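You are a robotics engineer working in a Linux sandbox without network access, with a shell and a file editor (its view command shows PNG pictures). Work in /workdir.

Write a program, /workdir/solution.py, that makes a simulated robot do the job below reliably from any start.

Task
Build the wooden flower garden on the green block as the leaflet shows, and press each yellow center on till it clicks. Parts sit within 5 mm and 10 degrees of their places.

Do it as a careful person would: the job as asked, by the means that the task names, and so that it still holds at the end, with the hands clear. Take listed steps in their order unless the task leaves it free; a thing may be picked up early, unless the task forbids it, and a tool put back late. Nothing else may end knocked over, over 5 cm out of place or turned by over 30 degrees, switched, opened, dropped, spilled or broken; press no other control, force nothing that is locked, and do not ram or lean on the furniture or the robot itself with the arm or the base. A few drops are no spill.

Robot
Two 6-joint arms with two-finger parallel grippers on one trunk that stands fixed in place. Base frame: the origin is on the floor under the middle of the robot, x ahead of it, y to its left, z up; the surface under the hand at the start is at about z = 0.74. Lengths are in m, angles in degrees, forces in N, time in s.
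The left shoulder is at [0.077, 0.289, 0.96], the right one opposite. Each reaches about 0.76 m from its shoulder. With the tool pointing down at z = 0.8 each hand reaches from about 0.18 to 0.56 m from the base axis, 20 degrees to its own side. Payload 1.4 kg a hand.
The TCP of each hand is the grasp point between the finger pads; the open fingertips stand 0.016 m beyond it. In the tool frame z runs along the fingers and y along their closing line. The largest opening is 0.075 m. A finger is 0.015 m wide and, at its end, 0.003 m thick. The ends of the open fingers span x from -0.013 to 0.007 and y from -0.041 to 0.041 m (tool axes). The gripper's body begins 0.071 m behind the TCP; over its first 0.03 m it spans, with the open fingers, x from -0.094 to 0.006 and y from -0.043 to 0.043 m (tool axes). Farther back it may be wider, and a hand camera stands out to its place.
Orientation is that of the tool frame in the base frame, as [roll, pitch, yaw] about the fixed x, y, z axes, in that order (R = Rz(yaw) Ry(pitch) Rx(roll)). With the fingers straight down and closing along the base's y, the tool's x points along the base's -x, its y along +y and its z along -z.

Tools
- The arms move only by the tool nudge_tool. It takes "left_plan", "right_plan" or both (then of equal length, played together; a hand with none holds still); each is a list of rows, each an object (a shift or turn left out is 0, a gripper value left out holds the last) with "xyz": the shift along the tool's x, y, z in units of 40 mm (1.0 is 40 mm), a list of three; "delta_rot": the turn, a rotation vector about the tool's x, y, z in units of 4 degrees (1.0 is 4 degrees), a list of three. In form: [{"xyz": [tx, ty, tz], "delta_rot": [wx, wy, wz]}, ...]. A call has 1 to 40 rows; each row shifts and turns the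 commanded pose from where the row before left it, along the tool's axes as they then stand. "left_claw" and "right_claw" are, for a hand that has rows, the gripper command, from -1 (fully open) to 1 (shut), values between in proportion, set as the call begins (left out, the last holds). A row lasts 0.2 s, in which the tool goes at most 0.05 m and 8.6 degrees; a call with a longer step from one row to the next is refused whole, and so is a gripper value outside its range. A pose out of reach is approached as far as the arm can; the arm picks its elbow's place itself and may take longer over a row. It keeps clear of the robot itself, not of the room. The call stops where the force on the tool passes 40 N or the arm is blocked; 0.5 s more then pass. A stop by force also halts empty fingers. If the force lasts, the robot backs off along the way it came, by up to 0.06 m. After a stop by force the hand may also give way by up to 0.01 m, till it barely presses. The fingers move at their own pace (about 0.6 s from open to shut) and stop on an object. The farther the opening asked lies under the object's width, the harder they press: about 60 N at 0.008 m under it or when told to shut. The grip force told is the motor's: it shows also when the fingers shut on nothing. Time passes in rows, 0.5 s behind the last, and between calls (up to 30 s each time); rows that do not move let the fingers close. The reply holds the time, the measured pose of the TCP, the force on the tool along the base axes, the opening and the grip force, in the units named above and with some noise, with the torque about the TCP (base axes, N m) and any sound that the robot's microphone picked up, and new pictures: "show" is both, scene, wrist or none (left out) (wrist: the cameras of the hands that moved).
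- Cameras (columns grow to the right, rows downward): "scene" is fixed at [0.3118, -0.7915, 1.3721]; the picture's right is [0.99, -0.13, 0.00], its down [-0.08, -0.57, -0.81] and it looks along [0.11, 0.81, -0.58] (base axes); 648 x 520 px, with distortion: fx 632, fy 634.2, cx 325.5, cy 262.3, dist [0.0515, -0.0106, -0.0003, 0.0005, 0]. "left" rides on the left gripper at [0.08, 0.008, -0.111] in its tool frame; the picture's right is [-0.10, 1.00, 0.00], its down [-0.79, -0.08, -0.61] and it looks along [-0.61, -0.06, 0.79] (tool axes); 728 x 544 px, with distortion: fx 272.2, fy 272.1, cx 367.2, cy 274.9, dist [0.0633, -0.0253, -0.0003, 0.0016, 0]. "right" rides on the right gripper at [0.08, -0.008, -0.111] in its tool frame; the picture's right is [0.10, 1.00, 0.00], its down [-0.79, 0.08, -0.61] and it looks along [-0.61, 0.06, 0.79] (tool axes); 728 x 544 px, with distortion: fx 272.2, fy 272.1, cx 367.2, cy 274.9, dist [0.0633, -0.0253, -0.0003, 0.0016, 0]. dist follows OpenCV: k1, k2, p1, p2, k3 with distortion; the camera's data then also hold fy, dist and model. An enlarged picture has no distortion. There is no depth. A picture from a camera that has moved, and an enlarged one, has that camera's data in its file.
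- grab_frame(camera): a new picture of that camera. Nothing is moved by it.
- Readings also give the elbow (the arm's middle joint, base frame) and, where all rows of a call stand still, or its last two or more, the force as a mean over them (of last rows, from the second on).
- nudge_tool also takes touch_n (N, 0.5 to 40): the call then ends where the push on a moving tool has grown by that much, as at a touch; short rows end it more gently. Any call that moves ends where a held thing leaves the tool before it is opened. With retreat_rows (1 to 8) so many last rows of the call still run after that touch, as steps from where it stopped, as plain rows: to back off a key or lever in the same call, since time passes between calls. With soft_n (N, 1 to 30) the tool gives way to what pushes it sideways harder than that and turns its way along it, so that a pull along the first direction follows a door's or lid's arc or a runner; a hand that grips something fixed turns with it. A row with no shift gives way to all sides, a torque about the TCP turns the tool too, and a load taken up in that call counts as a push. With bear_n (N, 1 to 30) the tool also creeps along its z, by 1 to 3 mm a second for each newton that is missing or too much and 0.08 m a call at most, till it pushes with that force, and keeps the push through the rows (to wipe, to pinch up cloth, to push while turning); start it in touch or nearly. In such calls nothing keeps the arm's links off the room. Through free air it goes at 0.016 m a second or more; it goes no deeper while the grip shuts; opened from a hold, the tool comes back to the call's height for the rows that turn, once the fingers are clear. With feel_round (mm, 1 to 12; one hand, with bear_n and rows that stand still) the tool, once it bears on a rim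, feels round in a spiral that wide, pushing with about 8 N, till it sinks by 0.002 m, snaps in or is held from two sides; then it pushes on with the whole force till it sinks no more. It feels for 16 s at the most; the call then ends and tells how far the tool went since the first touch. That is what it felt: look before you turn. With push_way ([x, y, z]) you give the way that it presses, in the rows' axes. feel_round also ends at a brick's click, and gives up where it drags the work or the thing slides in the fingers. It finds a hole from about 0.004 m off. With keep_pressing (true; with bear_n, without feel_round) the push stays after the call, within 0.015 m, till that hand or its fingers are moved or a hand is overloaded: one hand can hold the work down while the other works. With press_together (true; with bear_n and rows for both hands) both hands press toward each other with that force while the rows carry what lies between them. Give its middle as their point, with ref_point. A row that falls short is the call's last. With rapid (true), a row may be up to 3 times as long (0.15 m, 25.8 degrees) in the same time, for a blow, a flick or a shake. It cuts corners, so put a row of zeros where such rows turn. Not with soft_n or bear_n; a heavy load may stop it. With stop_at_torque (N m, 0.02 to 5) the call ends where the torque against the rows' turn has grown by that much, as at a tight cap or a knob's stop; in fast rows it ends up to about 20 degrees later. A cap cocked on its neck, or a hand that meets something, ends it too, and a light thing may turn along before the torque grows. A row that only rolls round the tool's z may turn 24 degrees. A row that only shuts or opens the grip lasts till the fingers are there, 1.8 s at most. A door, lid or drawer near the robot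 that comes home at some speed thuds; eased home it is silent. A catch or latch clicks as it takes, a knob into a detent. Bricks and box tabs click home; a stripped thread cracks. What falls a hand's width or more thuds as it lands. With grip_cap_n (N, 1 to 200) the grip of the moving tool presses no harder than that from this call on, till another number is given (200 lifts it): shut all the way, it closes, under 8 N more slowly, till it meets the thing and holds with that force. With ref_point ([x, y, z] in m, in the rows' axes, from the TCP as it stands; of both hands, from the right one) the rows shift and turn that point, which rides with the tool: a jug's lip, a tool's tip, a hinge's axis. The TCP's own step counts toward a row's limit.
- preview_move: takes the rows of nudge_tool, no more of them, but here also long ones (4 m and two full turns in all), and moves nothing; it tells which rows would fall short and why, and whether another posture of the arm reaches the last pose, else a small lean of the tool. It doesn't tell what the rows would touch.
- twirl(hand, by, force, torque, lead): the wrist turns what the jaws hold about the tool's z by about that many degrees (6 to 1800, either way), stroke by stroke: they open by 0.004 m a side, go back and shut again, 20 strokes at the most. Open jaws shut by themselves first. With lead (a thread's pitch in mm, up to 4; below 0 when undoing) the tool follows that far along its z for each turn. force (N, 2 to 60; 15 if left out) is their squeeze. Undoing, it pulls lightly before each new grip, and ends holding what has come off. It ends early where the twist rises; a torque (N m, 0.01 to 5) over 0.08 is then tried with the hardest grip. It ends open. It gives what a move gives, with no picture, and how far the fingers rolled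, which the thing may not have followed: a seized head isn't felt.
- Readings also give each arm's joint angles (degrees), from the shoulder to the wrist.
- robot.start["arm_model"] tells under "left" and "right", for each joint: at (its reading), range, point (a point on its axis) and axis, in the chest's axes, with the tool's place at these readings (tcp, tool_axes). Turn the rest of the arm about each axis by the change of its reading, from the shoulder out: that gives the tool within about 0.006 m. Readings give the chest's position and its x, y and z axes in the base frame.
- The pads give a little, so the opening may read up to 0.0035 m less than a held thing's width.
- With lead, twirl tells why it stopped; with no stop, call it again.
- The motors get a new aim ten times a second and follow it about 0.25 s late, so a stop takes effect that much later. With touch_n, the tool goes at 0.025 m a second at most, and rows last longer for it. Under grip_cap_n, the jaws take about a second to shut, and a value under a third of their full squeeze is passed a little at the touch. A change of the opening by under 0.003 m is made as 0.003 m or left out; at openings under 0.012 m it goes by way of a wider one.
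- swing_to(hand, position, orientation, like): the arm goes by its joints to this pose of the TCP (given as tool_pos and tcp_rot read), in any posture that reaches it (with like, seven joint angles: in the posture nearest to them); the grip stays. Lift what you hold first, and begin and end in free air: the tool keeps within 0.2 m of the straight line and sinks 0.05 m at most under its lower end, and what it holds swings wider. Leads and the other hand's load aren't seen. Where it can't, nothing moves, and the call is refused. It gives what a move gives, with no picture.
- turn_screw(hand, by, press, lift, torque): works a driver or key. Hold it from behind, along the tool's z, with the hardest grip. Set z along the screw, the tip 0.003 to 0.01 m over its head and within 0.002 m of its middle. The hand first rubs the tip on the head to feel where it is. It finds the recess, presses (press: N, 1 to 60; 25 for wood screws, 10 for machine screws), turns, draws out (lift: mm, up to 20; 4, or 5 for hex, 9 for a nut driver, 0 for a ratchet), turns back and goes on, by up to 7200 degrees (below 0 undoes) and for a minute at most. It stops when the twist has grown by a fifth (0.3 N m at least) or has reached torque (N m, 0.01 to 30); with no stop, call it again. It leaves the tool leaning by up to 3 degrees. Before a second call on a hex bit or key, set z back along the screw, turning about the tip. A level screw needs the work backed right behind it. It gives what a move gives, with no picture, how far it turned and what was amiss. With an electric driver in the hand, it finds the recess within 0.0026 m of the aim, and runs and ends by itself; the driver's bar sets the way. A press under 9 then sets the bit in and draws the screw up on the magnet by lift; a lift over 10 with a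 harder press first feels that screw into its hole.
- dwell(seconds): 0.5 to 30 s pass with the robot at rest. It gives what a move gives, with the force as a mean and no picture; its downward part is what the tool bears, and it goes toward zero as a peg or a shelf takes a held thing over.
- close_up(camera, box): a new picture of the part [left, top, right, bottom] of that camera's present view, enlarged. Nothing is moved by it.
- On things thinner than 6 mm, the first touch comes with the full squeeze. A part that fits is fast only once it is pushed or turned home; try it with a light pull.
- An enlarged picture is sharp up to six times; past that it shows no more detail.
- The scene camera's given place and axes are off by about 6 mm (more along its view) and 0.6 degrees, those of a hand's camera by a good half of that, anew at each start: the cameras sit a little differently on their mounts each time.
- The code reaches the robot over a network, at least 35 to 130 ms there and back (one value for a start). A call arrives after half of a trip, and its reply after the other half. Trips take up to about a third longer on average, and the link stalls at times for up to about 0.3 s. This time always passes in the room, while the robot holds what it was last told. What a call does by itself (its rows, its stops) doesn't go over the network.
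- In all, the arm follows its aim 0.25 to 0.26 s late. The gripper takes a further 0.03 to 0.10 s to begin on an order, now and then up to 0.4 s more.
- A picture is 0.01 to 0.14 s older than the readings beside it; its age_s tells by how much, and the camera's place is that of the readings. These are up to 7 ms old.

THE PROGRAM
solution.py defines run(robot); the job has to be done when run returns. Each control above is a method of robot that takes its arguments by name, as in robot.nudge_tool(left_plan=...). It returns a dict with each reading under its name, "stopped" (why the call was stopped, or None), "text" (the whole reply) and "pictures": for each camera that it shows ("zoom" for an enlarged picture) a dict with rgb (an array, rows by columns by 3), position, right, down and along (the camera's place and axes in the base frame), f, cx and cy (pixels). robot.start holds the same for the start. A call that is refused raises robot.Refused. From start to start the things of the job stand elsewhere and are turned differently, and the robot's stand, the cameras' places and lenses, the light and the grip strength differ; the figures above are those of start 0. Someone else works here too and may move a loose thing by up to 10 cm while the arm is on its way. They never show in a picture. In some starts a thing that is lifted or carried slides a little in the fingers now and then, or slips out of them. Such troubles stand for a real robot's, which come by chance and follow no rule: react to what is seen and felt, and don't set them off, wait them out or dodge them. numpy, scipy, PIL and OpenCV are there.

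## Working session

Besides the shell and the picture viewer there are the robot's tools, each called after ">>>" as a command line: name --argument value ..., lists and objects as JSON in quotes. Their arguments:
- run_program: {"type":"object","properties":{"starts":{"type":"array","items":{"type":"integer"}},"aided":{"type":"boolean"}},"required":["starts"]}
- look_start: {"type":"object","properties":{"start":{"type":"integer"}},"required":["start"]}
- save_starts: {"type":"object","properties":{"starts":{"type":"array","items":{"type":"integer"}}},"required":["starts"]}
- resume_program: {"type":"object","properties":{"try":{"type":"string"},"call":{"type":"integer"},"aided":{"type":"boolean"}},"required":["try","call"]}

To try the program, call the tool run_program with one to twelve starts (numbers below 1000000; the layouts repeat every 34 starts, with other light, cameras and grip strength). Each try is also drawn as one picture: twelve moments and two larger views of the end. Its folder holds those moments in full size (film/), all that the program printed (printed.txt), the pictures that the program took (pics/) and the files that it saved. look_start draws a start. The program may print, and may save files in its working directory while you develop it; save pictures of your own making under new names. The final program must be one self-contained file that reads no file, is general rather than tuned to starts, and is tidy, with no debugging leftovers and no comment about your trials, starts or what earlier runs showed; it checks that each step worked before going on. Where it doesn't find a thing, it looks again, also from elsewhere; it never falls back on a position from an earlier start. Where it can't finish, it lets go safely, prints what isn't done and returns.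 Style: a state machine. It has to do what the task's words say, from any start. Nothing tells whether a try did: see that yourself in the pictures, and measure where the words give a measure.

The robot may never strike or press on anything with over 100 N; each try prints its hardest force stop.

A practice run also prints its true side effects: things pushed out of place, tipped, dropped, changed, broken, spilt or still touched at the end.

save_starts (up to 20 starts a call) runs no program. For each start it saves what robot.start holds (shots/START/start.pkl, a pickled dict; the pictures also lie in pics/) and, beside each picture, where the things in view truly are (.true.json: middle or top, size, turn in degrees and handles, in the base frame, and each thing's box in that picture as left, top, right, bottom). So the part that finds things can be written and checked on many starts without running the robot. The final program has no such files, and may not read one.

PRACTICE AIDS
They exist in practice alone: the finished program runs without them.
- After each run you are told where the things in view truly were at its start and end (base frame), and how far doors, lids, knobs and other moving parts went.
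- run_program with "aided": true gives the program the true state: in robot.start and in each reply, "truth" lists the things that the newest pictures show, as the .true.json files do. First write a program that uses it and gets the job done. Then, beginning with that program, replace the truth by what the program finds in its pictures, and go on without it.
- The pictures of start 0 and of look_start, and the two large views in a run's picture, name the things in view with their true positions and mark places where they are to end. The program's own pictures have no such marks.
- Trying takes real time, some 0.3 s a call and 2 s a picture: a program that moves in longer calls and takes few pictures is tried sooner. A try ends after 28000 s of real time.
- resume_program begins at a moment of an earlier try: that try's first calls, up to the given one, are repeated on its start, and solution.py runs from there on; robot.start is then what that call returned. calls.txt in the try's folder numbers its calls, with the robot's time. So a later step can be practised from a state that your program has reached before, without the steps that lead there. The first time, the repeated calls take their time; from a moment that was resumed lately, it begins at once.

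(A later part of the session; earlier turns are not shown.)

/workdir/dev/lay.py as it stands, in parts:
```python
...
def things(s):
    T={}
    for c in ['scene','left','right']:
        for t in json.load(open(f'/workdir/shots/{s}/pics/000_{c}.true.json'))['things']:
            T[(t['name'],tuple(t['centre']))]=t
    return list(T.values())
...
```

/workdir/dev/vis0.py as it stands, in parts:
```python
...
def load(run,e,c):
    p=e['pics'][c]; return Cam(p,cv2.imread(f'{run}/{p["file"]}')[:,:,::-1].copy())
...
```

```bash
cd /workdir; cat src/c_vision.py src/d_belief.py src/e_arm.py
```

```text
# --------------------------------------------------------------------------
# Pictures, and fitting outlines to them
# --------------------------------------------------------------------------

# Hue (degrees) from, to; saturation from, to.
COLOURS = {
    'purple': (-112, -52, 0.27, 1.1),
    'pink': (-50, -6, 0.20, 0.66),
    'red': (-13, 11, 0.52, 1.1),
    'wood': (19, 41, 0.33, 0.68),
    'yellow': (35, 62, 0.56, 1.1),
    'shiny yellow': (34, 64, 0.42, 1.1),
    'lawn': (57, 94, 0.30, 1.1),
    'green': (92, 155, 0.22, 1.1),
}


def ramp(x, at, width):
    return np.clip(0.5 + (x - at) / width, 0, 1)


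def likeness(rgb, colour):
    """From 0 to 1, how well each pixel (floats of 0 to 255) has the named colour."""
    hue, sat, value = cv2.split(cv2.cvtColor(np.float32(rgb) / 255, cv2.COLOR_RGB2HSV))
    if colour == 'white':
        return (1 - ramp(sat, 0.33, 0.1)) * ramp(value, 0.22, 0.08)
    if colour in ('dark', 'hole'):
        return 1 - ramp(value, value.min(axis=1, keepdims=True) * 0.5 + value.max(axis=1, keepdims=True) * 0.5, 0.05)
    first, last, pale, vivid = COLOURS[colour]
    off = np.abs(wrap(hue - (first + last) / 2, 360))
    return ((1 - ramp(off, (last - first) / 2, 6)) * ramp(sat, pale, 0.1) * (1 - ramp(sat, vivid, 0.1))
            * ramp(value * sat, 0.03, 0.02))


class Picture:
    def __init__(self, data):
        self.rgb = np.float32(data['rgb'])
        self.height, self.width = self.rgb.shape[:2]
        self.f = data['f']
        self.K = np.array([[self.f, 0, data['cx']], [0, data.get('fy', self.f), data['cy']], [0, 0, 1.0]])
        self.dist = np.array(data.get('dist', np.zeros(5)), float)
        u, _, v = np.linalg.svd(np.array([data['right'], data['down'], data['along']], float).T)
        self.told = pose(data['position'], u @ v)
        self.masks = {}

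    def project(self, points):
        """Pixels of points that are given in the camera's frame."""
        depth = np.maximum(points[..., 2], 1e-3)
        x, y = points[..., 0] / depth, points[..., 1] / depth
        r = np.minimum(x * x + y * y, 3.2)
        k1, k2, p1, p2, k3 = self.dist
        gain = 1 + r * (k1 + r * (k2 + r * k3))
        return np.stack([self.K[0, 0] * (x * gain + 2 * p1 * x * y + p2 * (r + 2 * x * x)) + self.K[0, 2],
                         self.K[1, 1] * (y * gain + p1 * (r + 2 * y * y) + 2 * p2 * x * y) + self.K[1, 2]], -1)

    def rays(self, pixels):
        flat = cv2.undistortPointsIter(np.asarray(pixels, float).reshape(-1, 1, 2), self.K, self.dist,
                                       None, None, (3, 25, 1e-6))[:, 0]
        return unit(np.c_[flat, np.ones(len(flat))])

    def shows(self, pixels, border=3):
        return ((pixels > border).all(-1) & (pixels[..., 0] < self.width - 1 - border)
                & (pixels[..., 1] < self.height - 1 - border))

    def mask(self, colour):
        if colour not in self.masks:
            self.masks[colour] = likeness(cv2.GaussianBlur(self.rgb, (0, 0), 0.7), colour) > 0.5
        return self.masks[colour]

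    def edges(self, pixels, normals, reach, colour, crease):
        """Offsets along the normals at which the colour ends, or just changes at a crease; else nan."""
        step, depth = 0.5, int(min(7 + self.f / 150, 18))
        end = np.ceil(reach.max() + depth * step + 1)
        ticks = np.arange(-end, end + 0.1, step)
        grid = np.float32(pixels[:, None] + normals[:, None] * ticks[None, :, None])
        along = np.float32(normals[:, None, ::-1] * [1, -1])
        cuts = sum(cv2.remap(self.rgb, grid + along * k, None, cv2.INTER_LINEAR, borderMode=cv2.BORDER_REPLICATE)
                   for k in (-1, 0, 1)) / 3
        like = likeness(cuts, colour)
        inside = np.max([np.roll(like, k, 1) for k in range(3, depth + 1)], 0)
        outside = np.mean([np.roll(like, -k, 1) for k in range(4, 8)], 0)
        change = inside - outside * np.where(crease, 0.2, 0.5 if colour == 'white' else 1)[:, None]
        slope = norm(gaussian_filter1d(cuts, 1.6, axis=1, order=1), axis=2)
        peak = (slope >= np.roll(slope, 1, 1)) & (slope > np.roll(slope, -1, 1))
        valid = peak & (change > 0.3) & (slope > 1.0) & (np.abs(ticks) <= reach[:, None]) & self.shows(grid, 2)
        score = valid * change * slope * np.exp(-(ticks / reach[:, None]) ** 2)
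        rows, best = np.arange(len(pixels)), np.clip(score.argmax(1), 1, len(ticks) - 2)
        before, at, after = (slope[rows, best + k] for k in (-1, 0, 1))
        offset = ticks[best] + step * 0.5 * (before - after) / (before - 2 * at + after - 1e-6)
        strongest = (slope * (np.abs(ticks - ticks[best, None]) < depth * step * 0.7)).max(1)
        return np.where((score[rows, best] > 0) & (at > 0.6 * strongest), offset, np.nan)


def cone(points):
    """Outline of a convex lump from the origin: corner numbers and outward plane normals."""
    rays = unit(points)
    axis = unit(rays.mean(0))
    across = unit(np.cross(axis, [0.3, 0.9, 0.1]))
    flat = np.c_[rays @ across, rays @ np.cross(axis, across)] / np.maximum(rays @ axis, 0.02)[:, None]
    order = cv2.convexHull(np.float32(flat * 1000), returnPoints=False).ravel()
    normals = unit(np.cross(rays[order], rays[np.roll(order, -1)]))
    return order, normals * -np.sign((normals @ axis).sum())


def covered(points, hulls, margin):
    """Which points (camera frame) lie in line with one of the cones, or within an angle of it."""
    rays, hidden = unit(points), np.zeros(len(points), bool)
    for normals in hulls:
        hidden |= (rays @ normals.T).max(1) < margin
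    return hidden


class Outline:
    """Points on the outline of a shape at pose T in a picture's camera frame, where no screen hides it."""

    def __init__(self, picture, shape, T, screens=()):
        corners = apply(T, shape.points)
        rays = unit(corners)
        groups = [(shape.lumps, shape.colours, False)]
        if T[:3, 2] @ unit(corners.mean(0)) < -0.2:
            groups += [(shape.tops, shape.colours, True), (shape.rims, ['hole'] * len(shape.rims), False)]
        loops, bodies = [], []
        for pieces, colours, crease in groups:
            hulls = [cone(corners[piece]) for piece in pieces]
            bodies = bodies or [normals for _, normals in hulls]
            for k, (order, normals) in enumerate(hulls):
                others = [other for j, (_, other) in enumerate(hulls) if j != k]
                loops.append((pieces[k][order], normals, colours[k], others, crease))
        found = []
        for first, normals, colour, others, crease in loops:
            ends = corners[first], corners[np.roll(first, -1)]
            run = np.r_[0, np.cumsum(norm(rays[first] - rays[np.roll(first, -1)], axis=1))]
            count = int(np.clip(run[-1] * picture.f / 4, 14, 500))
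            at = (np.arange(count) + 0.5) * run[-1] / count
            edge = np.searchsorted(run, at) - 1
            way = (ends[1] - ends[0])[edge]
            points = ends[0][edge] + way * ((at - run[edge]) / np.diff(run)[edge])[:, None]
            keep = ~covered(points, others, 1.0 / picture.f) & (points[:, 2] > 0.015)
            if crease:
                keep &= covered(points, bodies, -1.0 / picture.f)
            found.append((points[keep], way[keep], normals[edge][keep], np.full(keep.sum(), colour, object),
                          np.full(keep.sum(), crease)))
        points, way, normals, colours, creases = (np.concatenate(column) for column in zip(*found))
        pixels = picture.project(points)
        keep = picture.shows(pixels)
        for screen, place in screens:
            back = inv(place)
            keep[keep] = ~screen.hides(back[:3, 3], apply(back, points[keep]), 0.7 * MM + 0.3 / picture.f)
        points, way, normals = points[keep], way[keep], normals[keep]
        self.pixels, self.colours, self.creases = pixels[keep], colours[keep], creases[keep]
        across = unit(picture.project(points + 1e-4 * unit(way)) - self.pixels)[:, ::-1] * [1, -1]
        outward = picture.project(points + 1e-4 * normals) - self.pixels
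        self.normals = across * np.sign((outward * across).sum(1))[:, None]
        self.picture, self.points, self.T = picture, apply(inv(T), points), T

    def slopes(self):
        """How fast each point moves along its normal with each part of the shape's twist."""
        moved = [self.picture.project(apply(self.T @ twist_pose(step), self.points)) for step in np.eye(6) * 1e-5]
        return ((np.array(moved) - self.pixels) * self.normals).sum(2).T / 1e-5

    def measure(self, reach):
        offsets = np.full(len(self.points), np.nan)
        for colour in set(self.colours):
            own = self.colours == colour
            offsets[own] = self.picture.edges(self.pixels[own], self.normals[own], reach[own], colour,
                                              self.creases[own])
        return offsets


class Fit:
    """The pose T of a shape in the camera's frame that best explains a picture.

    It starts from a guess and its covariance.  Afterwards `support` is the share
    of the expected outline that was found where it should be.
    """

    def __init__(self, picture, shape, guess, cov, screens=(), start=None):
        self.T = guess if start is None else start
        self.cov, self.support, self.count, self.expected = cov, 0.0, 0, 0
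        self.guess, self.trust, self.grain = guess, inv(cov), 0.2 + picture.f / 4000
        for loose in (2.2, 1.3, 0.7, 0.35, 0.15, 0.05, 0.0, 0.0):
            self.outline = Outline(picture, shape, self.T, screens)
            self.expected = len(self.outline.points)
            if self.expected < 6:
                self.support, self.count = 0.0, 0
                return
            slopes = self.outline.slopes()
            doubt = np.minimum(np.sqrt(np.einsum('ij,jk,ik->i', slopes, cov, slopes)), 30) * loose
            self.offsets = self.outline.measure(doubt + 1.5 + 4 * self.grain)
            self.improve(slopes, doubt)

    def improve(self, slopes, doubt):
        """Robust least squares for the pose and for a slight swelling of the outline."""
        rim = self.outline.colours == 'hole'
        rows = np.c_[slopes, np.where(rim, 0, 0.5 * self.grain)]
        grains = np.where(rim, 2.0, 1.0) * self.grain
        widths = np.maximum(grains * 1.5, doubt * 0.25)
        seen = np.isfinite(self.offsets)
        offsets = np.where(seen, self.offsets, 0)
        prior = np.eye(7)
        prior[:6, :6] = self.trust
        pull = prior @ np.r_[pose_twist(inv(self.T) @ self.guess), 0]
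        step = np.zeros(7)
        for slack in (4, 2, 1.3, 1, 1):
            miss = (offsets - rows @ step) / (widths * slack)
            weight = seen / (2 + len(seen) / 60) / np.maximum(grains, widths / 2) ** 2 / (1 + miss ** 2) ** 1.5
            knowledge = rows.T @ (rows * weight[:, None]) + prior
            step = np.linalg.solve(knowledge, rows.T @ (weight * offsets) + pull)
        good = seen & (np.abs(offsets - rows @ step) < 3 * grains)
        self.T = self.T @ twist_pose(step)
        self.cov = inv(knowledge)[:6, :6]
        self.count, self.support = int(good.sum()), good.sum() / max((good | ~self.outline.creases).sum(), 1)

# --------------------------------------------------------------------------
# What the program believes: one Kalman filter over arms, cameras and things
# --------------------------------------------------------------------------

class Belief:
    def __init__(self):
        self.frames, self.cov = [], np.zeros((0, 0))

    def admit(self, frame, size):
        self.frames.append(frame)
        self.cov = np.pad(self.cov, (0, size))
        return slice(len(self.cov) - size, len(self.cov))

    def relation(self, camera, body):
        """The body's pose in the camera's frame, its covariance, and the gain of a sight of it."""
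        T = inv(camera.world()) @ body.world()
        levers = body.levers() - carry(T) @ camera.levers()
        cov = levers @ self.cov @ levers.T + spread(0.1, 0.08)
        return T, cov, self.cov @ levers.T @ inv(cov)

    def learn(self, camera, body, fit):
        T, cov, gain = self.relation(camera, body)
        step = gain @ pose_twist(inv(T) @ fit.T)
        self.cov -= gain @ (cov - fit.cov) @ gain.T
        self.cov = (self.cov + self.cov.T) / 2
        for frame in self.frames:
            frame.correct(step[frame.slot])


class Frame:
    """An uncertain pose within a parent frame, or within the base frame."""

    def __init__(self, belief, size=6):
        self.belief, self.slot = belief, belief.admit(self, size)
        self.parent, self.local = None, np.eye(4)

    def put(self, parent, local, cov):
        """Forget what was known and start again from this pose."""
        self.parent, self.local = parent, local
        self.belief.cov[self.slot, :] = self.belief.cov[:, self.slot] = 0
        self.doubt(cov)

    def doubt(self, cov):
        self.belief.cov[self.slot, self.slot] += cov

    def world(self):
        return self.parent.world() @ self.local if self.parent else self.local

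    def levers(self):
        """How this frame's twist depends on all that the filter estimates."""
        levers = carry(self.local) @ self.parent.levers() if self.parent else np.zeros((6, len(self.belief.cov)))
        levers[:, self.slot] += np.eye(6)
        return levers

    def correct(self, step):
        self.local = self.local @ twist_pose(step)

# --------------------------------------------------------------------------
# An arm: moving it in spite of soft joints, and knowing where it truly is
# --------------------------------------------------------------------------

FULL_OPENING = 0.075
FRICTION_LAG = np.array([[-0.2, -0.85, -0.45, -0.45, -0.33, -0.35], [0.13, 0.6, 0.6, 0.25, 0.27, 0.28]]) * DEG
BACKLASH = np.array([0.115, 0.04, 0.01, 0.02, 0.05, 0.045]) * DEG
SAG = np.array([0, 0.045, 0, 0.45, 0.7, 0]) * DEG
WANDER = np.array([0.07, 0.05, 0.05, 0.1, 0.1, 0.12]) * DEG


def weight_torques(q, side):
    """Roughly what the arm's own weight puts on each joint, in N m."""
    joints, T = arm_chain(q, side)
    masses = np.vstack([joints, apply(T, [-0.04, 0, -0.1])])
    levers = [np.cross(masses[k + 1:] - joints[k], -UP).T @ [12.3, 6.2, 7.0, 6.9][k:] for k in range(4)]
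    across = rot_z(side * q[0])[:, 1]
    axes = [across] * 3 + [side * np.cross(across, unit(joints[3] - joints[2]))]
    return np.r_[0, np.einsum('ij,ij->i', levers, axes), 0]


class Arm(Frame):
    """The tool's frame.

    The filter estimates what the readings miss: per joint an offset, a sag under
    weight and an error that wanders with the posture, and the shoulder's true pose.
    """

    def __init__(self, robot, belief, name):
        super().__init__(belief, 24)
        self.robot, self.name, self.side = robot, name, 1 if name == 'right' else -1
        self.errors = np.r_[np.zeros(6), SAG, np.zeros(12)]
        self.doubt(np.diag(np.r_[np.full(6, 1.5 * DEG), np.array([0, 0.04, 0.04, 0.25, 0.4, 0]) * DEG, WANDER,
                                 np.full(3, 4 * MM), np.full(3, 0.6 * DEG)] ** 2))
        self.lag, self.loose, self.q = FRICTION_LAG.copy(), np.zeros(6), None
        self.read(robot.start)
        self.aim = self.told

    def true_pose(self, q, errors=None):
        offset, sag, wander, mount = (self.errors if errors is None else errors).reshape(4, 6)
        T = forward(q + self.loose + offset + wander + sag * weight_torques(q, self.side), self.side)
        return shifted(twist_pose(mount) @ shifted(T, -shoulder(self.side)), shoulder(self.side))

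    def posture(self, T):
        """The readings at which the tool is truly at T, or None out of reach."""
        told = T
        for _ in range(3):
            q = inverse(told, self.side)
            if q is None:
                return None
            told = told @ inv(self.true_pose(q)) @ T
        return inverse(told, self.side)

    def world(self):
        return self.true_pose(self.q)

    def levers(self):
        levers, back = np.zeros((6, len(self.belief.cov))), inv(self.world())
        levers[:, self.slot] = np.transpose([pose_twist(back @ self.true_pose(self.q, self.errors + step)) / 1e-5
                                             for step in np.eye(24) * 1e-5])
        return levers

    def correct(self, step):
        self.errors = self.errors + step

    def arrive(self, q):
        """Account for a change of the joint readings."""
        if self.q is not None:
            self.loose = np.clip(self.loose - (q - self.q), -BACKLASH, BACKLASH)
            travel = np.abs(q - self.q)
            kept = np.exp(-travel.max() / (25 * DEG)) * (1 - 0.25 * np.minimum(travel / (0.3 * DEG), 1))
            own = np.arange(12, 18) + self.slot.start
            self.errors[12:18] *= kept
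            self.belief.cov[own, :] *= kept[:, None]
            self.belief.cov[:, own] *= kept
            self.belief.cov[own, own] += (1 - kept ** 2) * WANDER ** 2
        self.q = q

    def read(self, reply):
        name = self.name
        turn = Rotation.from_euler('xyz', reply[name + '_tcp_rot'], degrees=True).as_matrix()
        self.told = pose(reply[name + '_tool_pos'], turn)
        q = inverse(self.told, self.side)
        self.arrive(np.delete(reply[name + '_joint angles'], 2) * DEG if q is None else q)
        self.opening, self.squeeze = reply[name + '_opening'], reply[name + '_finger_force']
        self.force, self.reply = np.array(reply[name + '_ft_force']), reply

    def send(self, aims, still=0, **options):
        """Take the commanded pose through the aims, one row each.  False if that was cut short."""
        aims = list(aims) + [aims[-1] if len(aims) else self.aim] * still
        for first in range(0, len(aims), 40):
            rows = []
            for aim in aims[first:first + 40]:
                step = pose_twist(inv(self.aim) @ aim)
                rows.append({'xyz': (step[:3] / 0.04).tolist(), 'delta_rot': (step[3:] / (4 * DEG)).tolist()})
                self.aim = aim
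            self.read(self.robot.nudge_tool(**{self.name + '_plan': rows}, **options))
            if self.reply['stopped'] or 'out of reach' in self.reply['text']:
                self.aim = self.told
                return False
        return True

    def follow(self, path, stride=0.04, **options):
        """Go through joint postures.  Each command leads by what friction makes its joint lag."""
        here, command = self.q, inverse(self.aim, self.side)
        command, aims = here if command is None else command, [self.aim]
        for goal in path:
            self.arrive(here)
            travel, forth = np.abs(goal - here), (goal > here).astype(int)
            lead = np.where(travel > 0.04 * DEG, self.lag[forth, range(6)], command - here)
            for target, length in ((here + lead, 0.04), (goal + lead, stride)):
                ends = [forward(command + (target - command) * share, self.side) for share in np.linspace(0, 1, 5)]
                steps = np.array([pose_twist(inv(a) @ b) for a, b in zip(ends, ends[1:])])
                rows = 4 * max(norm(steps[:, :3], axis=1).max(), norm(steps[:, 3:], axis=1).max() / 3.3) / length
                shares = np.linspace(0, 1, int(rows) + 2)[1:] if rows > 0.002 else []
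                aims += [forward(command + (target - command) * share, self.side) for share in shares]
                command = target
            start, here = here, goal
        done = self.send(aims[1:], **{'still': 1, **options})
        if done:
            slid = (travel > 0.3 * DEG) & ((self.q - start) * (goal - start) > 0)
            self.lag[forth, range(6)] += 0.7 * slid * np.clip(goal - self.q, -0.5 * DEG, 0.5 * DEG)
        return done
```

```bash
cd /workdir; cat dev/devlib.py dev/xlib.py dev/mk.sh dev/lay.py dev/tile.py dev/e3.py dev/fit7.py dev/cal7.py
```

```text
import sys,pickle,json,glob,os,time; sys.path.insert(0,'/workdir/dev')
_src=''.join(open(f).read() for f in sorted(glob.glob('/workdir/src/*.py')))
open('/tmp/SRC.py','w').write(_src)
exec(compile(_src,'/tmp/SRC.py','exec'),globals())
from tile import tile
from scipy.optimize import least_squares
np.set_printoptions(precision=2,suppress=True,linewidth=170,sign=' ',floatmode='fixed')
def pic(run,e,c=None):
    p=dict(e['pics'][c] if c else next(iter(e['pics'].values()))); p['rgb']=cv2.imread(f'{run}/{p["file"]}')[:,:,::-1]; return Picture(p)
def vec(T): x=pose_twist(T); return np.r_[x[:3]/MM,x[3:]/DEG]
def sig(c): s=np.sqrt(np.diag(c)); return np.r_[s[:3]/MM,s[3:]/DEG]
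def rp(e,h='right'): return pose(e[h+'_tool_pos'],Rotation.from_euler('xyz',e[h+'_tcp_rot'],degrees=True).as_matrix())
def draw(P,items=(),fits=(),scale=1,crop=None):
    im=np.uint8(P.rgb[:,:,::-1]).copy()
    if scale!=1: im=cv2.resize(im,None,fx=scale,fy=scale,interpolation=cv2.INTER_CUBIC)
    S=lambda p:tuple(np.int32(np.round(((np.asarray(p)+.5)*scale-.5)*16)).tolist())
    for sh,T in items:
        for p in Outline(P,sh,T).pixels: cv2.circle(im,S(p),6,(255,255,0),-1,16,4)
    for f in fits:
        if f.expected<6: continue
        o=f.outline
        for p,n,d in zip(o.pixels,o.normals,f.offsets):
            if np.isfinite(d): cv2.line(im,S(p),S(p+n*d*5),(0,0,255) if abs(d)>3*f.grain else (255,255,0),1,16,4)
            else: cv2.circle(im,S(p),14,(255,0,255),-1,16,4)
    if crop is not None: l,t,r,b=[max(0,int(v*scale)) for v in crop]; im=im[t:b,l:r]
    return im
import sys,pickle,time,os
LOG=[]
class Spy:
    """dev wrapper: logs all calls (pictures as files)"""
    def __init__(s,robot): s.r=robot; s.start=robot.start; s.Refused=robot.Refused; s.tag=''; s.note('start',{},robot.start)
    def note(s,name,k,r):
        e={a:b for a,b in r.items() if a!='pictures'}
        e['pics']={c:dict(p) for c,p in r.get('pictures',{}).items()}
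        for c,p in e['pics'].items():
            p['file']=f'i{len(LOG):03d}_{c}.png'; cv2.imwrite(p['file'],p.pop('rgb')[:,:,::-1],[16,1])
        e.update(call=name,kw=k,tag=s.tag,extra={}); LOG.append(e)
    def dump(s): pickle.dump(LOG,open('log.pkl','wb'))
    def __getattr__(s,name):
        def f(**k):
            r=getattr(s.r,name)(**k); s.note(name,k,r); return r
        return f
def truth(reply):
    T={}
    for t in reply.get('truth',[]): T.setdefault(t['name'],[]).append(t)
    return T
np.set_printoptions(precision=2,suppress=True,linewidth=170,sign=' ',floatmode='fixed')
def vec(T): x=pose_twist(T); return np.r_[x[:3]/MM,x[3:]/DEG]
def sig(c): s=np.sqrt(np.abs(np.diag(c))); return np.r_[s[:3]/MM,s[3:]/DEG]
#!/bin/sh
cd /workdir; cat src/*.py dev/xlib.py "$@" > solution.py
import pickle, json, numpy as np, cv2
def things(s):
    T={}
    for c in ['scene','left','right']:
        for t in json.load(open(f'/workdir/shots/{s}/pics/000_{c}.true.json'))['things']:
            T[(t['name'],tuple(t['centre']))]=t
    return list(T.values())
if __name__=='__main__':
    names=set()
    tiles=[]
    for s in range(34):
        T=things(s)
        im=np.full((330,300,3),255,np.uint8)
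        def P(x,y): return (int(150-(y+0.1)*300*1.0),int(290-x*300))
        for b in (0.3,-0.3):
            cv2.circle(im,P(0.06,b),4,(0,0,0),-1); cv2.circle(im,P(0.06,b),int(0.49*300),(200,200,200),1)
        for t in T:
            names.add((t['name'],tuple(t['size'])))
            col={'law':(60,200,120),'lea':(0,100,0),'pin':(200,150,255),'pur':(200,0,130),'red':(0,0,255),'flo':(0,200,255),'woo':(100,100,100),'pic':(150,150,150),'ste':(60,130,200)}.get(t['name'][:3],(0,80,0))
            a=np.radians(t['yaw']); u=np.array([np.cos(a),np.sin(a)]); v=np.array([-u[1],u[0]])
            c=np.array(t['centre'][:2]); w,h=t['size'][:2]
            pts=np.array([P(*(c+i*u*w/2+j*v*h/2)) for i,j in[(1,1),(1,-1),(-1,-1),(-1,1)]])
            if t['name'] in('lawn block','stem block') or 'holder' in t['name']: cv2.polylines(im,[pts],True,col,1)
            else: cv2.fillPoly(im,[pts],col)
            if t['name']=='lawn block': cv2.circle(im,P(*(c+0.078*u+0.028*v)),2,(0,0,0),-1);cv2.line(im,P(*(c-0.09*u-0.03*v)),P(*(c+0.03*u-0.03*v)),(0,0,0))
        cv2.putText(im,str(s),(5,20),0,0.7,(0,0,0),2)
        tiles.append(im[50:])
        far=[(t['name'],round(float(np.hypot(t['centre'][0]-0.06,t['centre'][1]+0.3)),2),round(float(np.hypot(t['centre'][0]-0.06,t['centre'][1]-0.3)),2)) for t in T]
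        print(s,[f for f in far if min(f[1:])>0.5], 'near',[f[:2] for f in far if f[1]<0.24], 'Lonly',sum(f[1]>0.5 and f[2]<f[1] for f in far))
    print(sorted(names))
    tiles+= [tiles[0]*0]*2
    cv2.imwrite('dev/t1.png',np.vstack([np.hstack(tiles[i*6:i*6+6]) for i in range(6)]))
import cv2,sys,numpy as np,os
def tile(I,out='/workdir/dev/t1.png',cols=2,w=728,h=544,labels=None):
    T=[]
    for k,i in enumerate(I):
        lab=labels[k] if labels else ''
        if isinstance(i,str): lab=lab or os.path.basename(i); i=cv2.imread(i)
        s=min(w/i.shape[1],h/i.shape[0])
        if abs(s-1)>.01: i=cv2.resize(i,None,fx=s,fy=s,interpolation=cv2.INTER_AREA if s<1 else cv2.INTER_CUBIC)
        c=np.zeros((h,w,3),np.uint8); i=i[:h,:w]; c[:i.shape[0],:i.shape[1]]=i
        cv2.putText(c,lab,(4,14),0,0.45,(0,0,0),3); cv2.putText(c,lab,(4,14),0,0.45,(0,255,255),1); T.append(c)
    while len(T)%cols: T.append(T[0]*0)
    cv2.imwrite(out,np.vstack([np.hstack(T[i:i+cols]) for i in range(0,len(T),cols)]))
if __name__=='__main__':
    cols=int(sys.argv[1]); w=int(sys.argv[2]); tile(sys.argv[3:],cols=cols,w=w,h=int(w*544/728))
def run(robot):
    R=Spy(robot)
    try: exp(R)
    finally: R.dump()
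def exp(R):
    B=Belief(); A={h:Arm(R,B,h) for h in('right','left')}
    rng=np.random.default_rng(1)
    lawn=truth(R.start)['lawn block'][0]; c=np.array(lawn['centre']); yaw=lawn['yaw']*DEG
    def go(a,q,tag,**k):
        R.tag=tag; q0=a.q; ok=a.follow(q if isinstance(q,list) else [q],**k)
        LOG[-1]['extra'].update(hand=a.name,goal=q[-1] if isinstance(q,list) else q,q0=q0,q=a.q,aim=a.aim)
        return ok
    def up(a,q):
        T=forward(q,a.side); 
        for z in(.99,.96,.93,.9):
            u=inverse(shifted(T,[0,0,max(0,z-T[2,3])]),a.side)
            if u is not None and (u>JOINT_LOW).all() and (u<JOINT_HIGH).all(): return u
        return q
    park={h:inverse(pose([.24,-.36*a.side,1.05],tool_turn(0,10*DEG)),a.side) for h,a in A.items()}
    go(A['left'],park['left'],'park')
    for h,n in(('right',26),('left',12)):
        a=A[h]; k=0
        while k<n:
            p=c+[rng.uniform(-.08,.12),rng.uniform(0,.25) if h=='right' else rng.uniform(.02,.3),rng.uniform(.05,.22)]
            d=p-shoulder(a.side); hd=np.arctan2(d[1],d[0])+rng.uniform(-80,80)*DEG
            T=pose(p,tool_turn(hd,rng.uniform(-10,35)*DEG)); q=inverse(T,a.side)
            if q is None or (q<JOINT_LOW+.1).any() or (q>JOINT_HIGH-.1).any() or q[2]<.6 or p[0]>.48: continue
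            cam=T@pose([.08,0,-.11],rot_y(-37.7*DEG)); v=unit(apply(inv(cam),c))
            if v[2]<.72 or v[0]<-.25 or cam[2,3]<.86: continue
            k+=1
            go(a,[up(a,a.q),up(a,q),q],'big',still=1,show='wrist')
            if k%2==0:
                for j,s in enumerate((4,1.5,.7)):
                    g=inverse(shifted(a.told,unit(rng.normal(size=3))*s*MM),a.side)
                    go(a,g,'small',still=1,**({'show':'wrist'} if j==0 else {}))
                go(a,inverse(shifted(a.told,[0,0,-.012]),a.side),'down',stride=.004,still=1)
        if h=='right':
            p=c+[0,0,.06]; d=p-shoulder(1); T=pose(p,tool_turn(np.arctan2(d[1],d[0]),0)); q=inverse(T,1)
            go(a,[up(a,a.q),up(a,q),q],'over',still=3,show='wrist',right_claw=1)
            for dz,n2 in((-.015,1),(-.003,8),(-.008,7)):
                for _ in range(n2):
                    R.tag='press'; ok=a.send([shifted(a.aim,[0,0,dz/2]),shifted(a.aim,[0,0,dz])],still=2,**({'show':'wrist'}))
                    LOG[-1]['extra'].update(hand=h,q=a.q,aim=a.aim)
                    if not ok: break
                if not ok: break
            T2=shifted(a.told,[0,0,.01]); T2[:3,:3]=T[:3,:3]
            R.tag='lift'; a.send([between(a.aim,T2,s) for s in(.2,.4,.6,.8,1)],still=1,show='wrist')
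            go(a,[up(a,a.q),park['right']],'park',right_claw=-1)
    go(a,[up(a,a.q),park['left']],'park')
from devlib import *
from lay import things
OUT={}
for st in(0,4,9,28):
    run=f'runs/007_start{st}'; L=pickle.load(open(run+'/log.pkl','rb'))
    lw=[t for t in things(st) if t['name']=='lawn block'][0]; W=pose([*lw['centre'][:2],.766],rot_z(lw['yaw']*DEG))
    for h,sd in(('right',1),('left',-1)):
        P=pic(run,L[0],h); G=inv(P.told)@rp(L[0],h)
        f=Fit(P,finger_shape(75,False),G,carry(G)@spread(3,.35)@carry(G).T,[(Shape('dark',[box((-99,9),(-70,70),(-100,-42))]),G)])
        Mi=f.T; rows=[]
        for i,e in enumerate(L):
            if h not in e['pics']: continue
            P=pic(run,e,h); T=rp(e,h); G=inv(P.told)@W
            A=carry(inv(T)@W); cov=A@spread(6,2.5)@A.T
            scr=[(finger_shape(round(e[h+'_opening']/MM),True),Mi)]
            best=None
            starts=[G]+([inv(P.told)@T@rows[-1]['E']@inv(T)@W] if rows else [])
            for s in starts:
                F=Fit(P,LAWN,G,cov,scr,start=s)
                if best is None or F.count>best.count: best=F
            F=best
            if F.support>.7 and F.count>40:
                rows.append(dict(i=i,tag=e['tag'],q=inverse(T,sd),T=T,X=F.T,cov=F.cov,Mi=Mi,W=W,E=inv(T)@P.told@F.T@inv(W)@T,force=e[h+'_ft_force'],aim=e['extra'].get('aim'),true=W@inv(F.T)@Mi))
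            else: print('fail',st,h,i,F.support,F.count)
        OUT[st,h]=rows
        er=np.array([np.r_[(r['true'][:3,3]-r['T'][:3,3])/MM,Rotation.from_matrix(r['true'][:3,:3]@r['T'][:3,:3].T).as_rotvec()/DEG] for r in rows if r['tag']=='big'])
        print(st,h,len(rows),'mean',er.mean(0),'sd',er.std(0),'sig',np.median([sig(r['cov']) for r in rows],0))
pickle.dump(OUT,open('dev/fit7.pkl','wb'))
from devlib import *
OUT=pickle.load(open('dev/fit7.pkl','rb'))
def jac(q,sd):
    T=forward(q,sd); J=np.zeros((6,6))
    for j in range(6):
        x=pose_twist(inv(T)@forward(q+np.eye(6)[j]*1e-6,sd))/1e-6; J[:,j]=np.r_[T[:3,:3]@x[:3],T[:3,:3]@x[3:]]
    return J
def height(q,sd):
    P,T=arm_chain(q,sd)
    return 9.8*(1.5*(P[0,2]+P[1,2])/2+1.0*(P[1,2]+P[2,2])/2+.45*(P[2,2]*.3+P[3,2]*.7)+.4*P[3,2]+.7*apply(T,[-.04,0,-.1])[2])
def grav(q,sd): return -np.array([(height(q+e*1e-5,sd)-height(q,sd))/1e-5 for e in np.eye(6)])
def fit(rows,sd,use,show=False):
    G=np.array([grav(r['q'],sd) for r in rows]); Q=np.array([r['q'] for r in rows])
    lag=np.array([np.clip((inverse(r['aim'],sd)-r['q'])/(JOINT_PLAY*.3),-1,1) if r['aim'] is not None and inverse(r['aim'],sd) is not None else np.zeros(6) for r in rows])
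    S=dict(off=np.full(6,1.5),flex=np.array([1e-3,.2,.2,.8,.8,1e-3]),gain=np.full(6,1.),back=np.full(6,.3),base=np.array([3,3,3,.5,.5,1.]),mount=np.array([.4,.4,.6,.35,.35,.35]),sgn=np.full(6,.4),len=np.full(4,1.),sin=np.full(12,.5),tool=np.array([1,1,1,.5,.5,.5]))
    keys=use; sig0=np.concatenate([S[k] for k in keys]); cuts=np.cumsum([0]+[len(S[k]) for k in keys])
    Ls=[np.linalg.cholesky(inv(r['cov']+spread(.15,.08))).T for r in rows]
    U=np.r_[[MM]*3,[DEG]*3]
    def pred(x):
        p={k:np.zeros(len(v)) for k,v in S.items()}; p.update({k:x[cuts[i]:cuts[i+1]] for i,k in enumerate(keys)})
        dq=(p['off']+p['flex']*G+p['gain']*(Q-Q.mean(0))+p['back']*lag+p['sgn']*np.tanh(G/.1)+p['sin'][:6]*np.sin(Q)+p['sin'][6:]*np.cos(Q))*DEG
        B=pose(shoulder(sd))@twist_pose(p['base']*U)@pose(-shoulder(sd))
        return [B@forward(q,sd)@twist_pose(p['tool']*U)@twist_pose(p['mount']*U) for q in Q+dq]
    def res(x): return np.concatenate([x/sig0]+[L@pose_twist(inv(r['X'])@r['Mi']@inv(T)@r['W']) for L,r,T in zip(Ls,rows,pred(x))])
    class s: x=np.zeros(len(sig0))
    r=res(s.x); J=np.stack([(res(s.x+e*1e-3)-r)/1e-3 for e in np.eye(len(sig0))],1); w=np.ones(len(r))
    for it in range(6):
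        s.x=s.x-np.linalg.lstsq(J*w[:,None],r*w,rcond=None)[0]; r=res(s.x); w=1/(1+(r/3)**2)**.25
    s.cost=(r**2).sum()
    er=np.array([np.r_[(r['true'][:3,3]-T[:3,3])/MM,Rotation.from_matrix(r['true'][:3,:3]@T[:3,:3].T).as_rotvec()/DEG] for r,T in zip(rows,pred(s.x))])
    if show:
        for i,k in enumerate(keys): print('    ',k,s.x[cuts[i]:cuts[i+1]])
    return s.cost/len(rows),er.std(0),er
if __name__=='__main__':
  for key in[(0,'right'),(4,'right'),(9,'right'),(28,'right')]:
    rows=[r for r in OUT[key] if r['tag'] in('big','small','over') and (key[0] in(0,28) or r['i']<50)]; sd=1 if key[1]=='right' else -1
    for use in(['off','base','mount'],['off','base','mount','flex'],['off','base','mount','flex','back'],['off','base','mount','flex','gain'],['off','base','mount','flex','sgn'],['off','base','mount','flex','back','sgn','gain']):
        c,e,_=fit(rows,sd,use,len(use)>6); print(key,use[3:],'%.2f'%c,e)
```

View /workdir/start0/pics/000_scene.png

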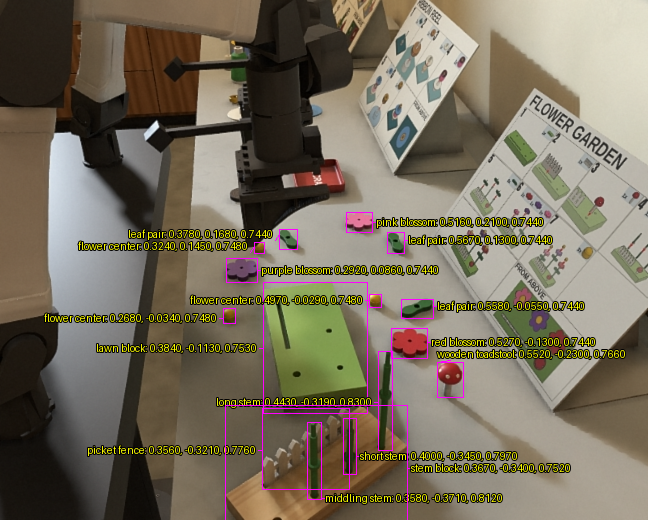

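```bash
cd /workdir; python3 dev/lay.py | tail -1 | cut -c1-1500; cp dev/t1.png dev/t2.png; python3 dev/tile.py 2 728 shots/0/pics/000_right.png shots/0/pics/000_left.png shots/9/pics/000_right.png shots/9/pics/000_left.png; head -c 900 shots/0/pics/000_right.true.json
```

```text
[('flower center', (0.019, 0.019, 0.017)), ('lawn block', (0.23, 0.11, 0.026)), ('leaf pair', (0.06, 0.02, 0.009)), ('long stem', (0.014, 0.014, 0.168)), ('middling stem', (0.014, 0.014, 0.133)), ('new pad', (0.048, 0.048, 0.009)), ('picket fence', (0.12, 0.006, 0.06)), ('pink blossom', (0.055, 0.05, 0.009)), ('purple blossom', (0.055, 0.05, 0.009)), ('red blossom', (0.055, 0.05, 0.009)), ('short stem', (0.014, 0.014, 0.103)), ('stem block', (0.2, 0.08, 0.024)), ('wooden toadstool', (0.032, 0.032, 0.052)), ('worn pad', (0.048, 0.048, 0.009))]
{"time_s": 0.0, "things": [{"name": "lawn block", "centre": [0.384, -0.113, 0.753], "size": [0.23, 0.11, 0.026], "yaw": -87.0, "tilt": 0, "foot_top_z": [0.74, 0.766], "box": [252, 155, 465, 254]}, {"name": "short stem", "centre": [0.4, -0.345, 0.797], "size": [0.014, 0.014, 0.103], "yaw": -149.0, "tilt": 0, "foot_top_z": [0.746, 0.849], "box": [104, 204, 164, 251]}, {"name": "leaf pair", "centre": [0.567, 0.13, 0.744], "size": [0.06, 0.02, 0.009], "yaw": 92.0, "tilt": 0, "foot_top_z": [0.74, 0.749]}, {"name": "pink blossom", "centre": [0.516, 0.21, 0.744], "size": [0.055, 0.05, 0.009], "yaw": -164.0, "tilt": 0, "foot_top_z": [0.74, 0.749], "box": [529, 283, 567, 311]}, {"name": "long stem", "centre": [0.443, -0.319, 0.83], "size": [0.014, 0.014, 0.168], "yaw": -149.0, "tilt": 0, "foot_top_z": [0.746, 0.914], "box": [108, 237, 198, 337]}, {"name": "leaf pair", "centre": [0.378, 0.168, 0.7
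```

View /workdir/dev/t1.png

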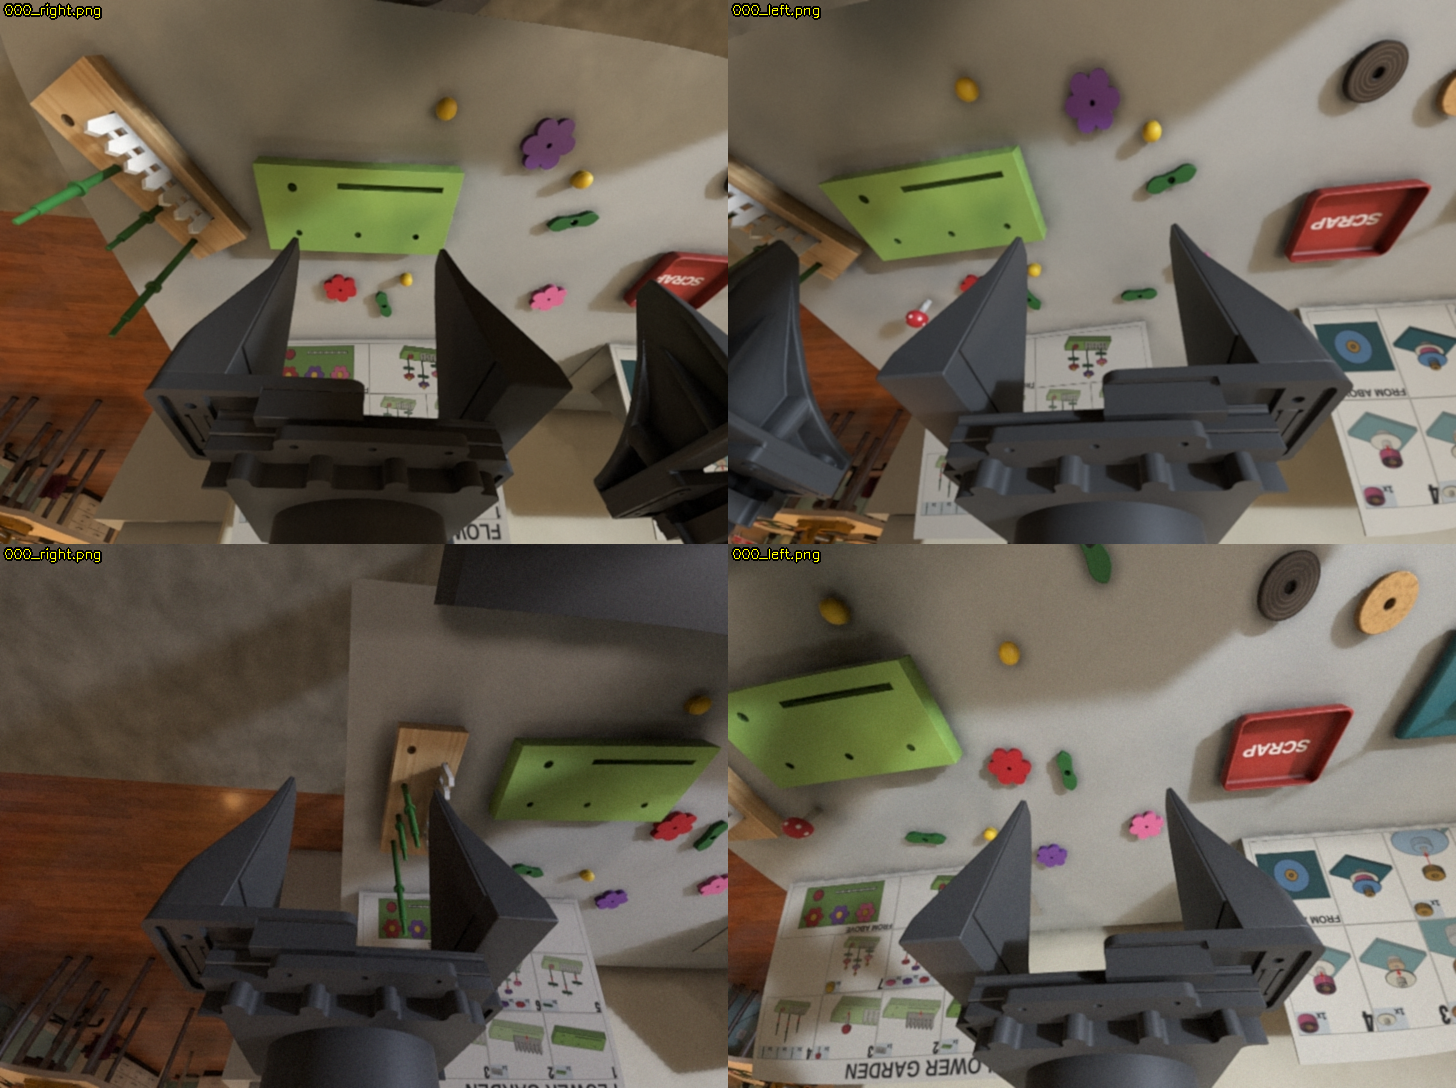

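View /workdir/dev/t2.png

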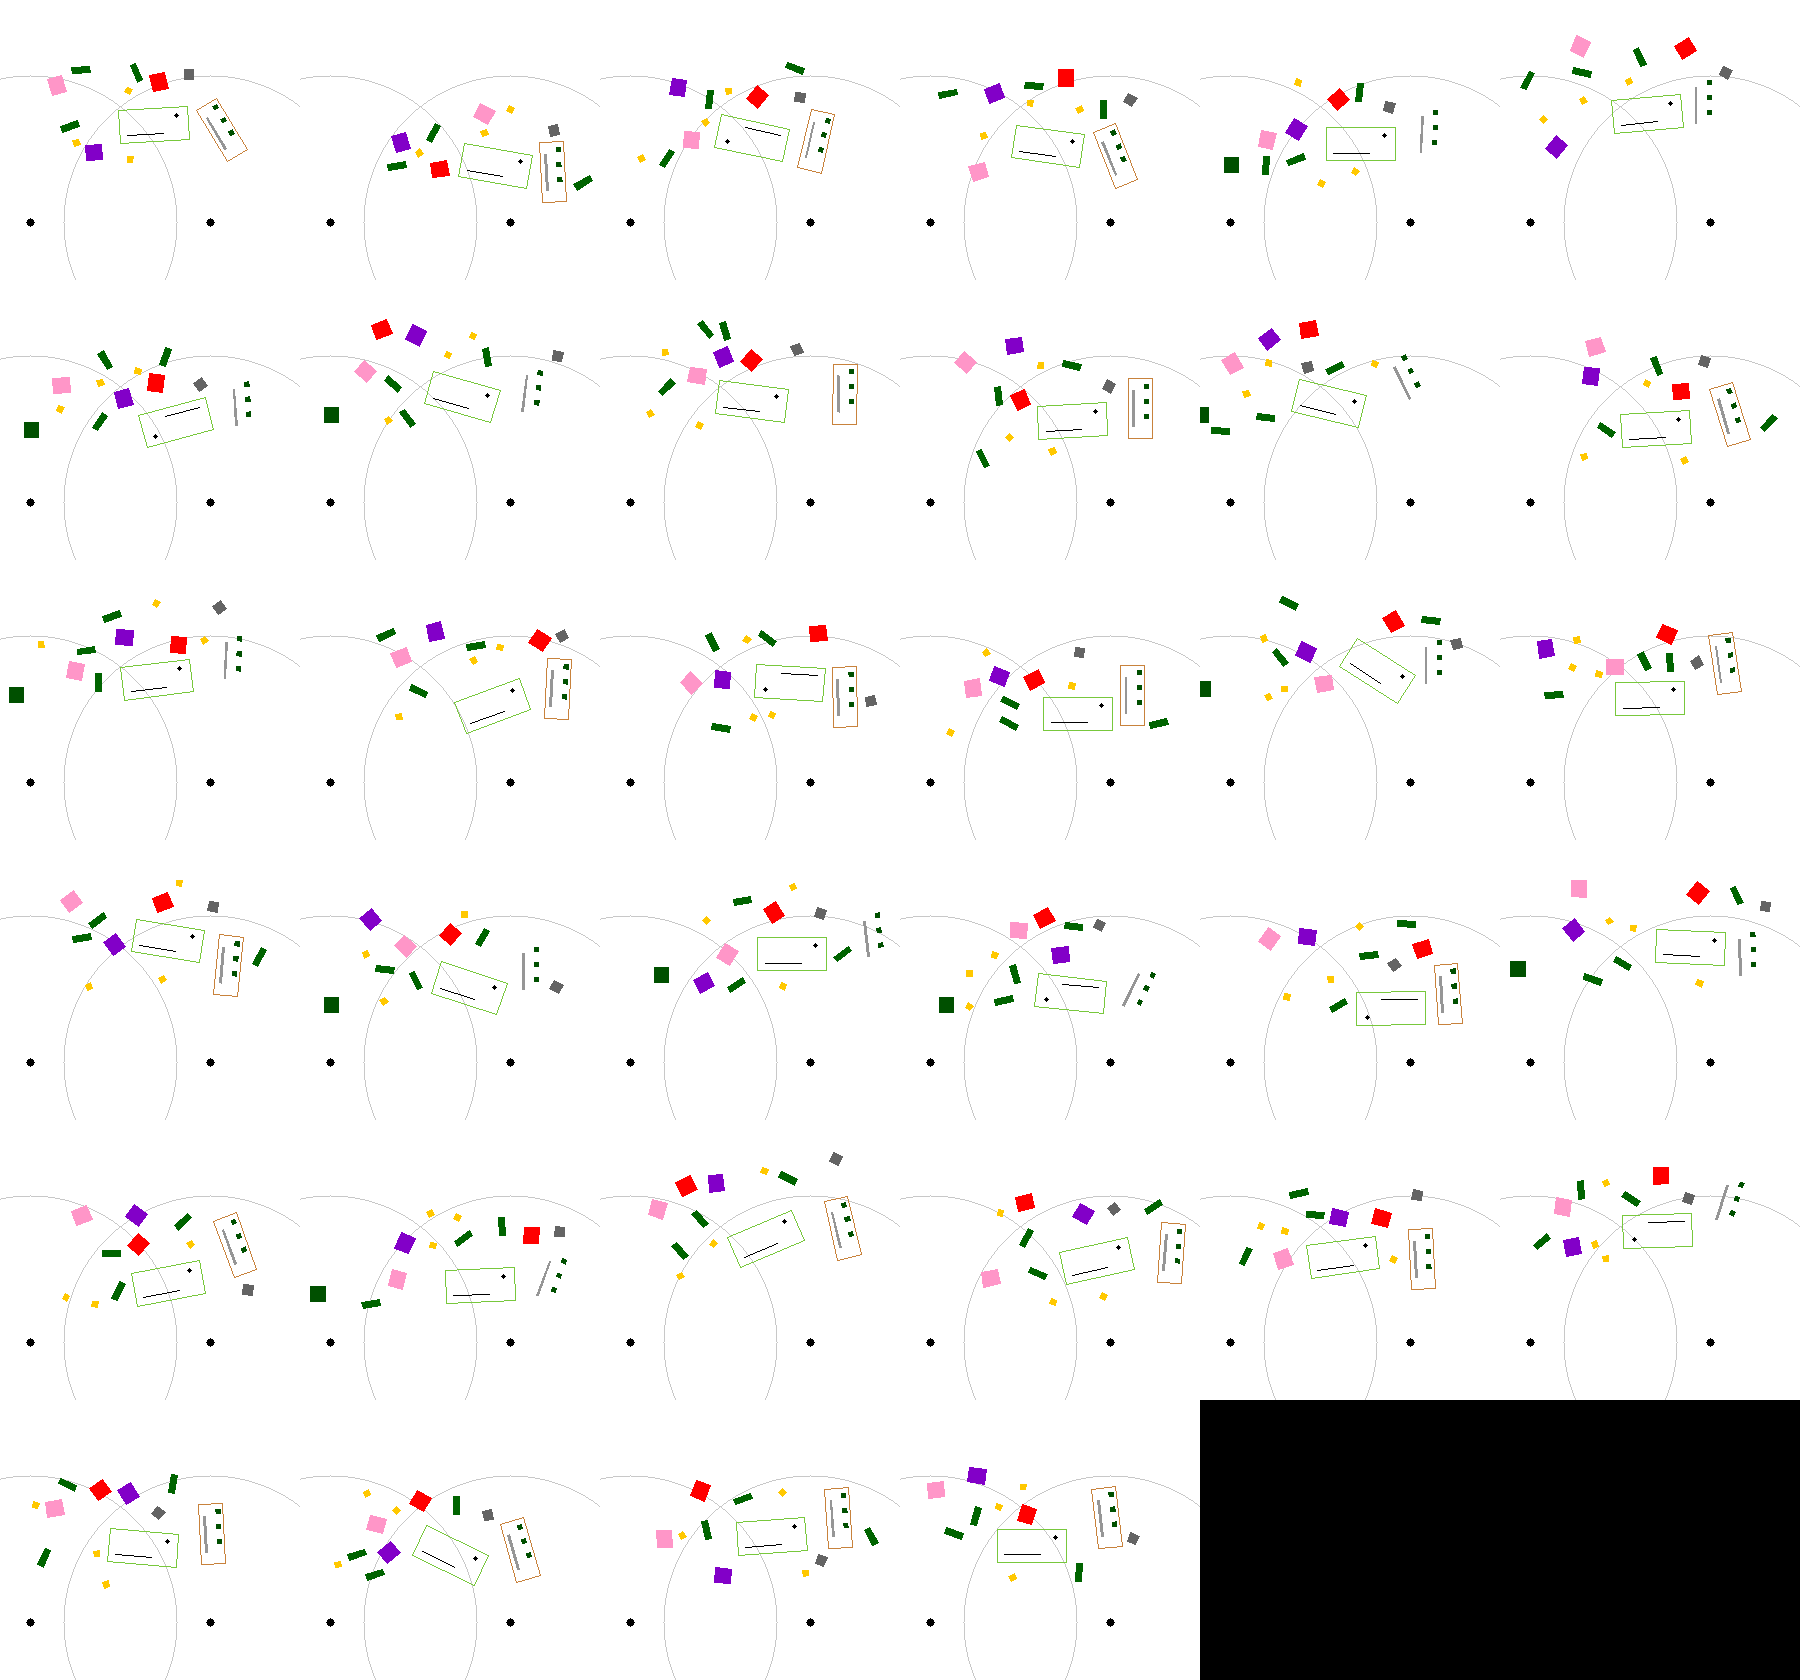

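```bash
cd /workdir
cat > dev/t.py <<'E'
from devlib import *
from lay import things
L=pickle.load(open('runs/006_start2/log.pkl','rb'))
for i,e in enumerate(L[:14]):
    for c,p in e['pics'].items():
        print(i,e['call'],str(e['kw'])[:70] if e['call']!='nudge_tool' else '',c,{k:(np.round(v,4).tolist() if not isinstance(v,str) else v) for k,v in p.items() if k in('position','along','right','f','cx','cy','age_s')})
print(set(round(t['foot_top_z'][0],3) for s in range(34) for t in things(s)))
print([k for k in L[1]], L[1]['text'][:600])
E
python3 dev/t.py | cut -c1-330 | head -24;  python3 dev/t.py | tail -22 | cut -c1-600
```

```text
Traceback (most recent call last):
  File "/workdir/dev/t.py", line 6, in <module>
    print(i,e['call'],str(e['kw'])[:70] if e['call']!='nudge_tool' else '',c,{k:(np.round(v,4).tolist() if not isinstance(v,str) else v) for k,v in p.items() if k in('position','along','right','f','cx','cy','age_s')})
            ~^^^^^^^^
KeyError: 'call'
Traceback (most recent call last):
  File "/workdir/dev/t.py", line 6, in <module>
    print(i,e['call'],str(e['kw'])[:70] if e['call']!='nudge_tool' else '',c,{k:(np.round(v,4).tolist() if not isinstance(v,str) else v) for k,v in p.items() if k in('position','along','right','f','cx','cy','age_s')})
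            ~^^^^^^^^
KeyError: 'call'
```

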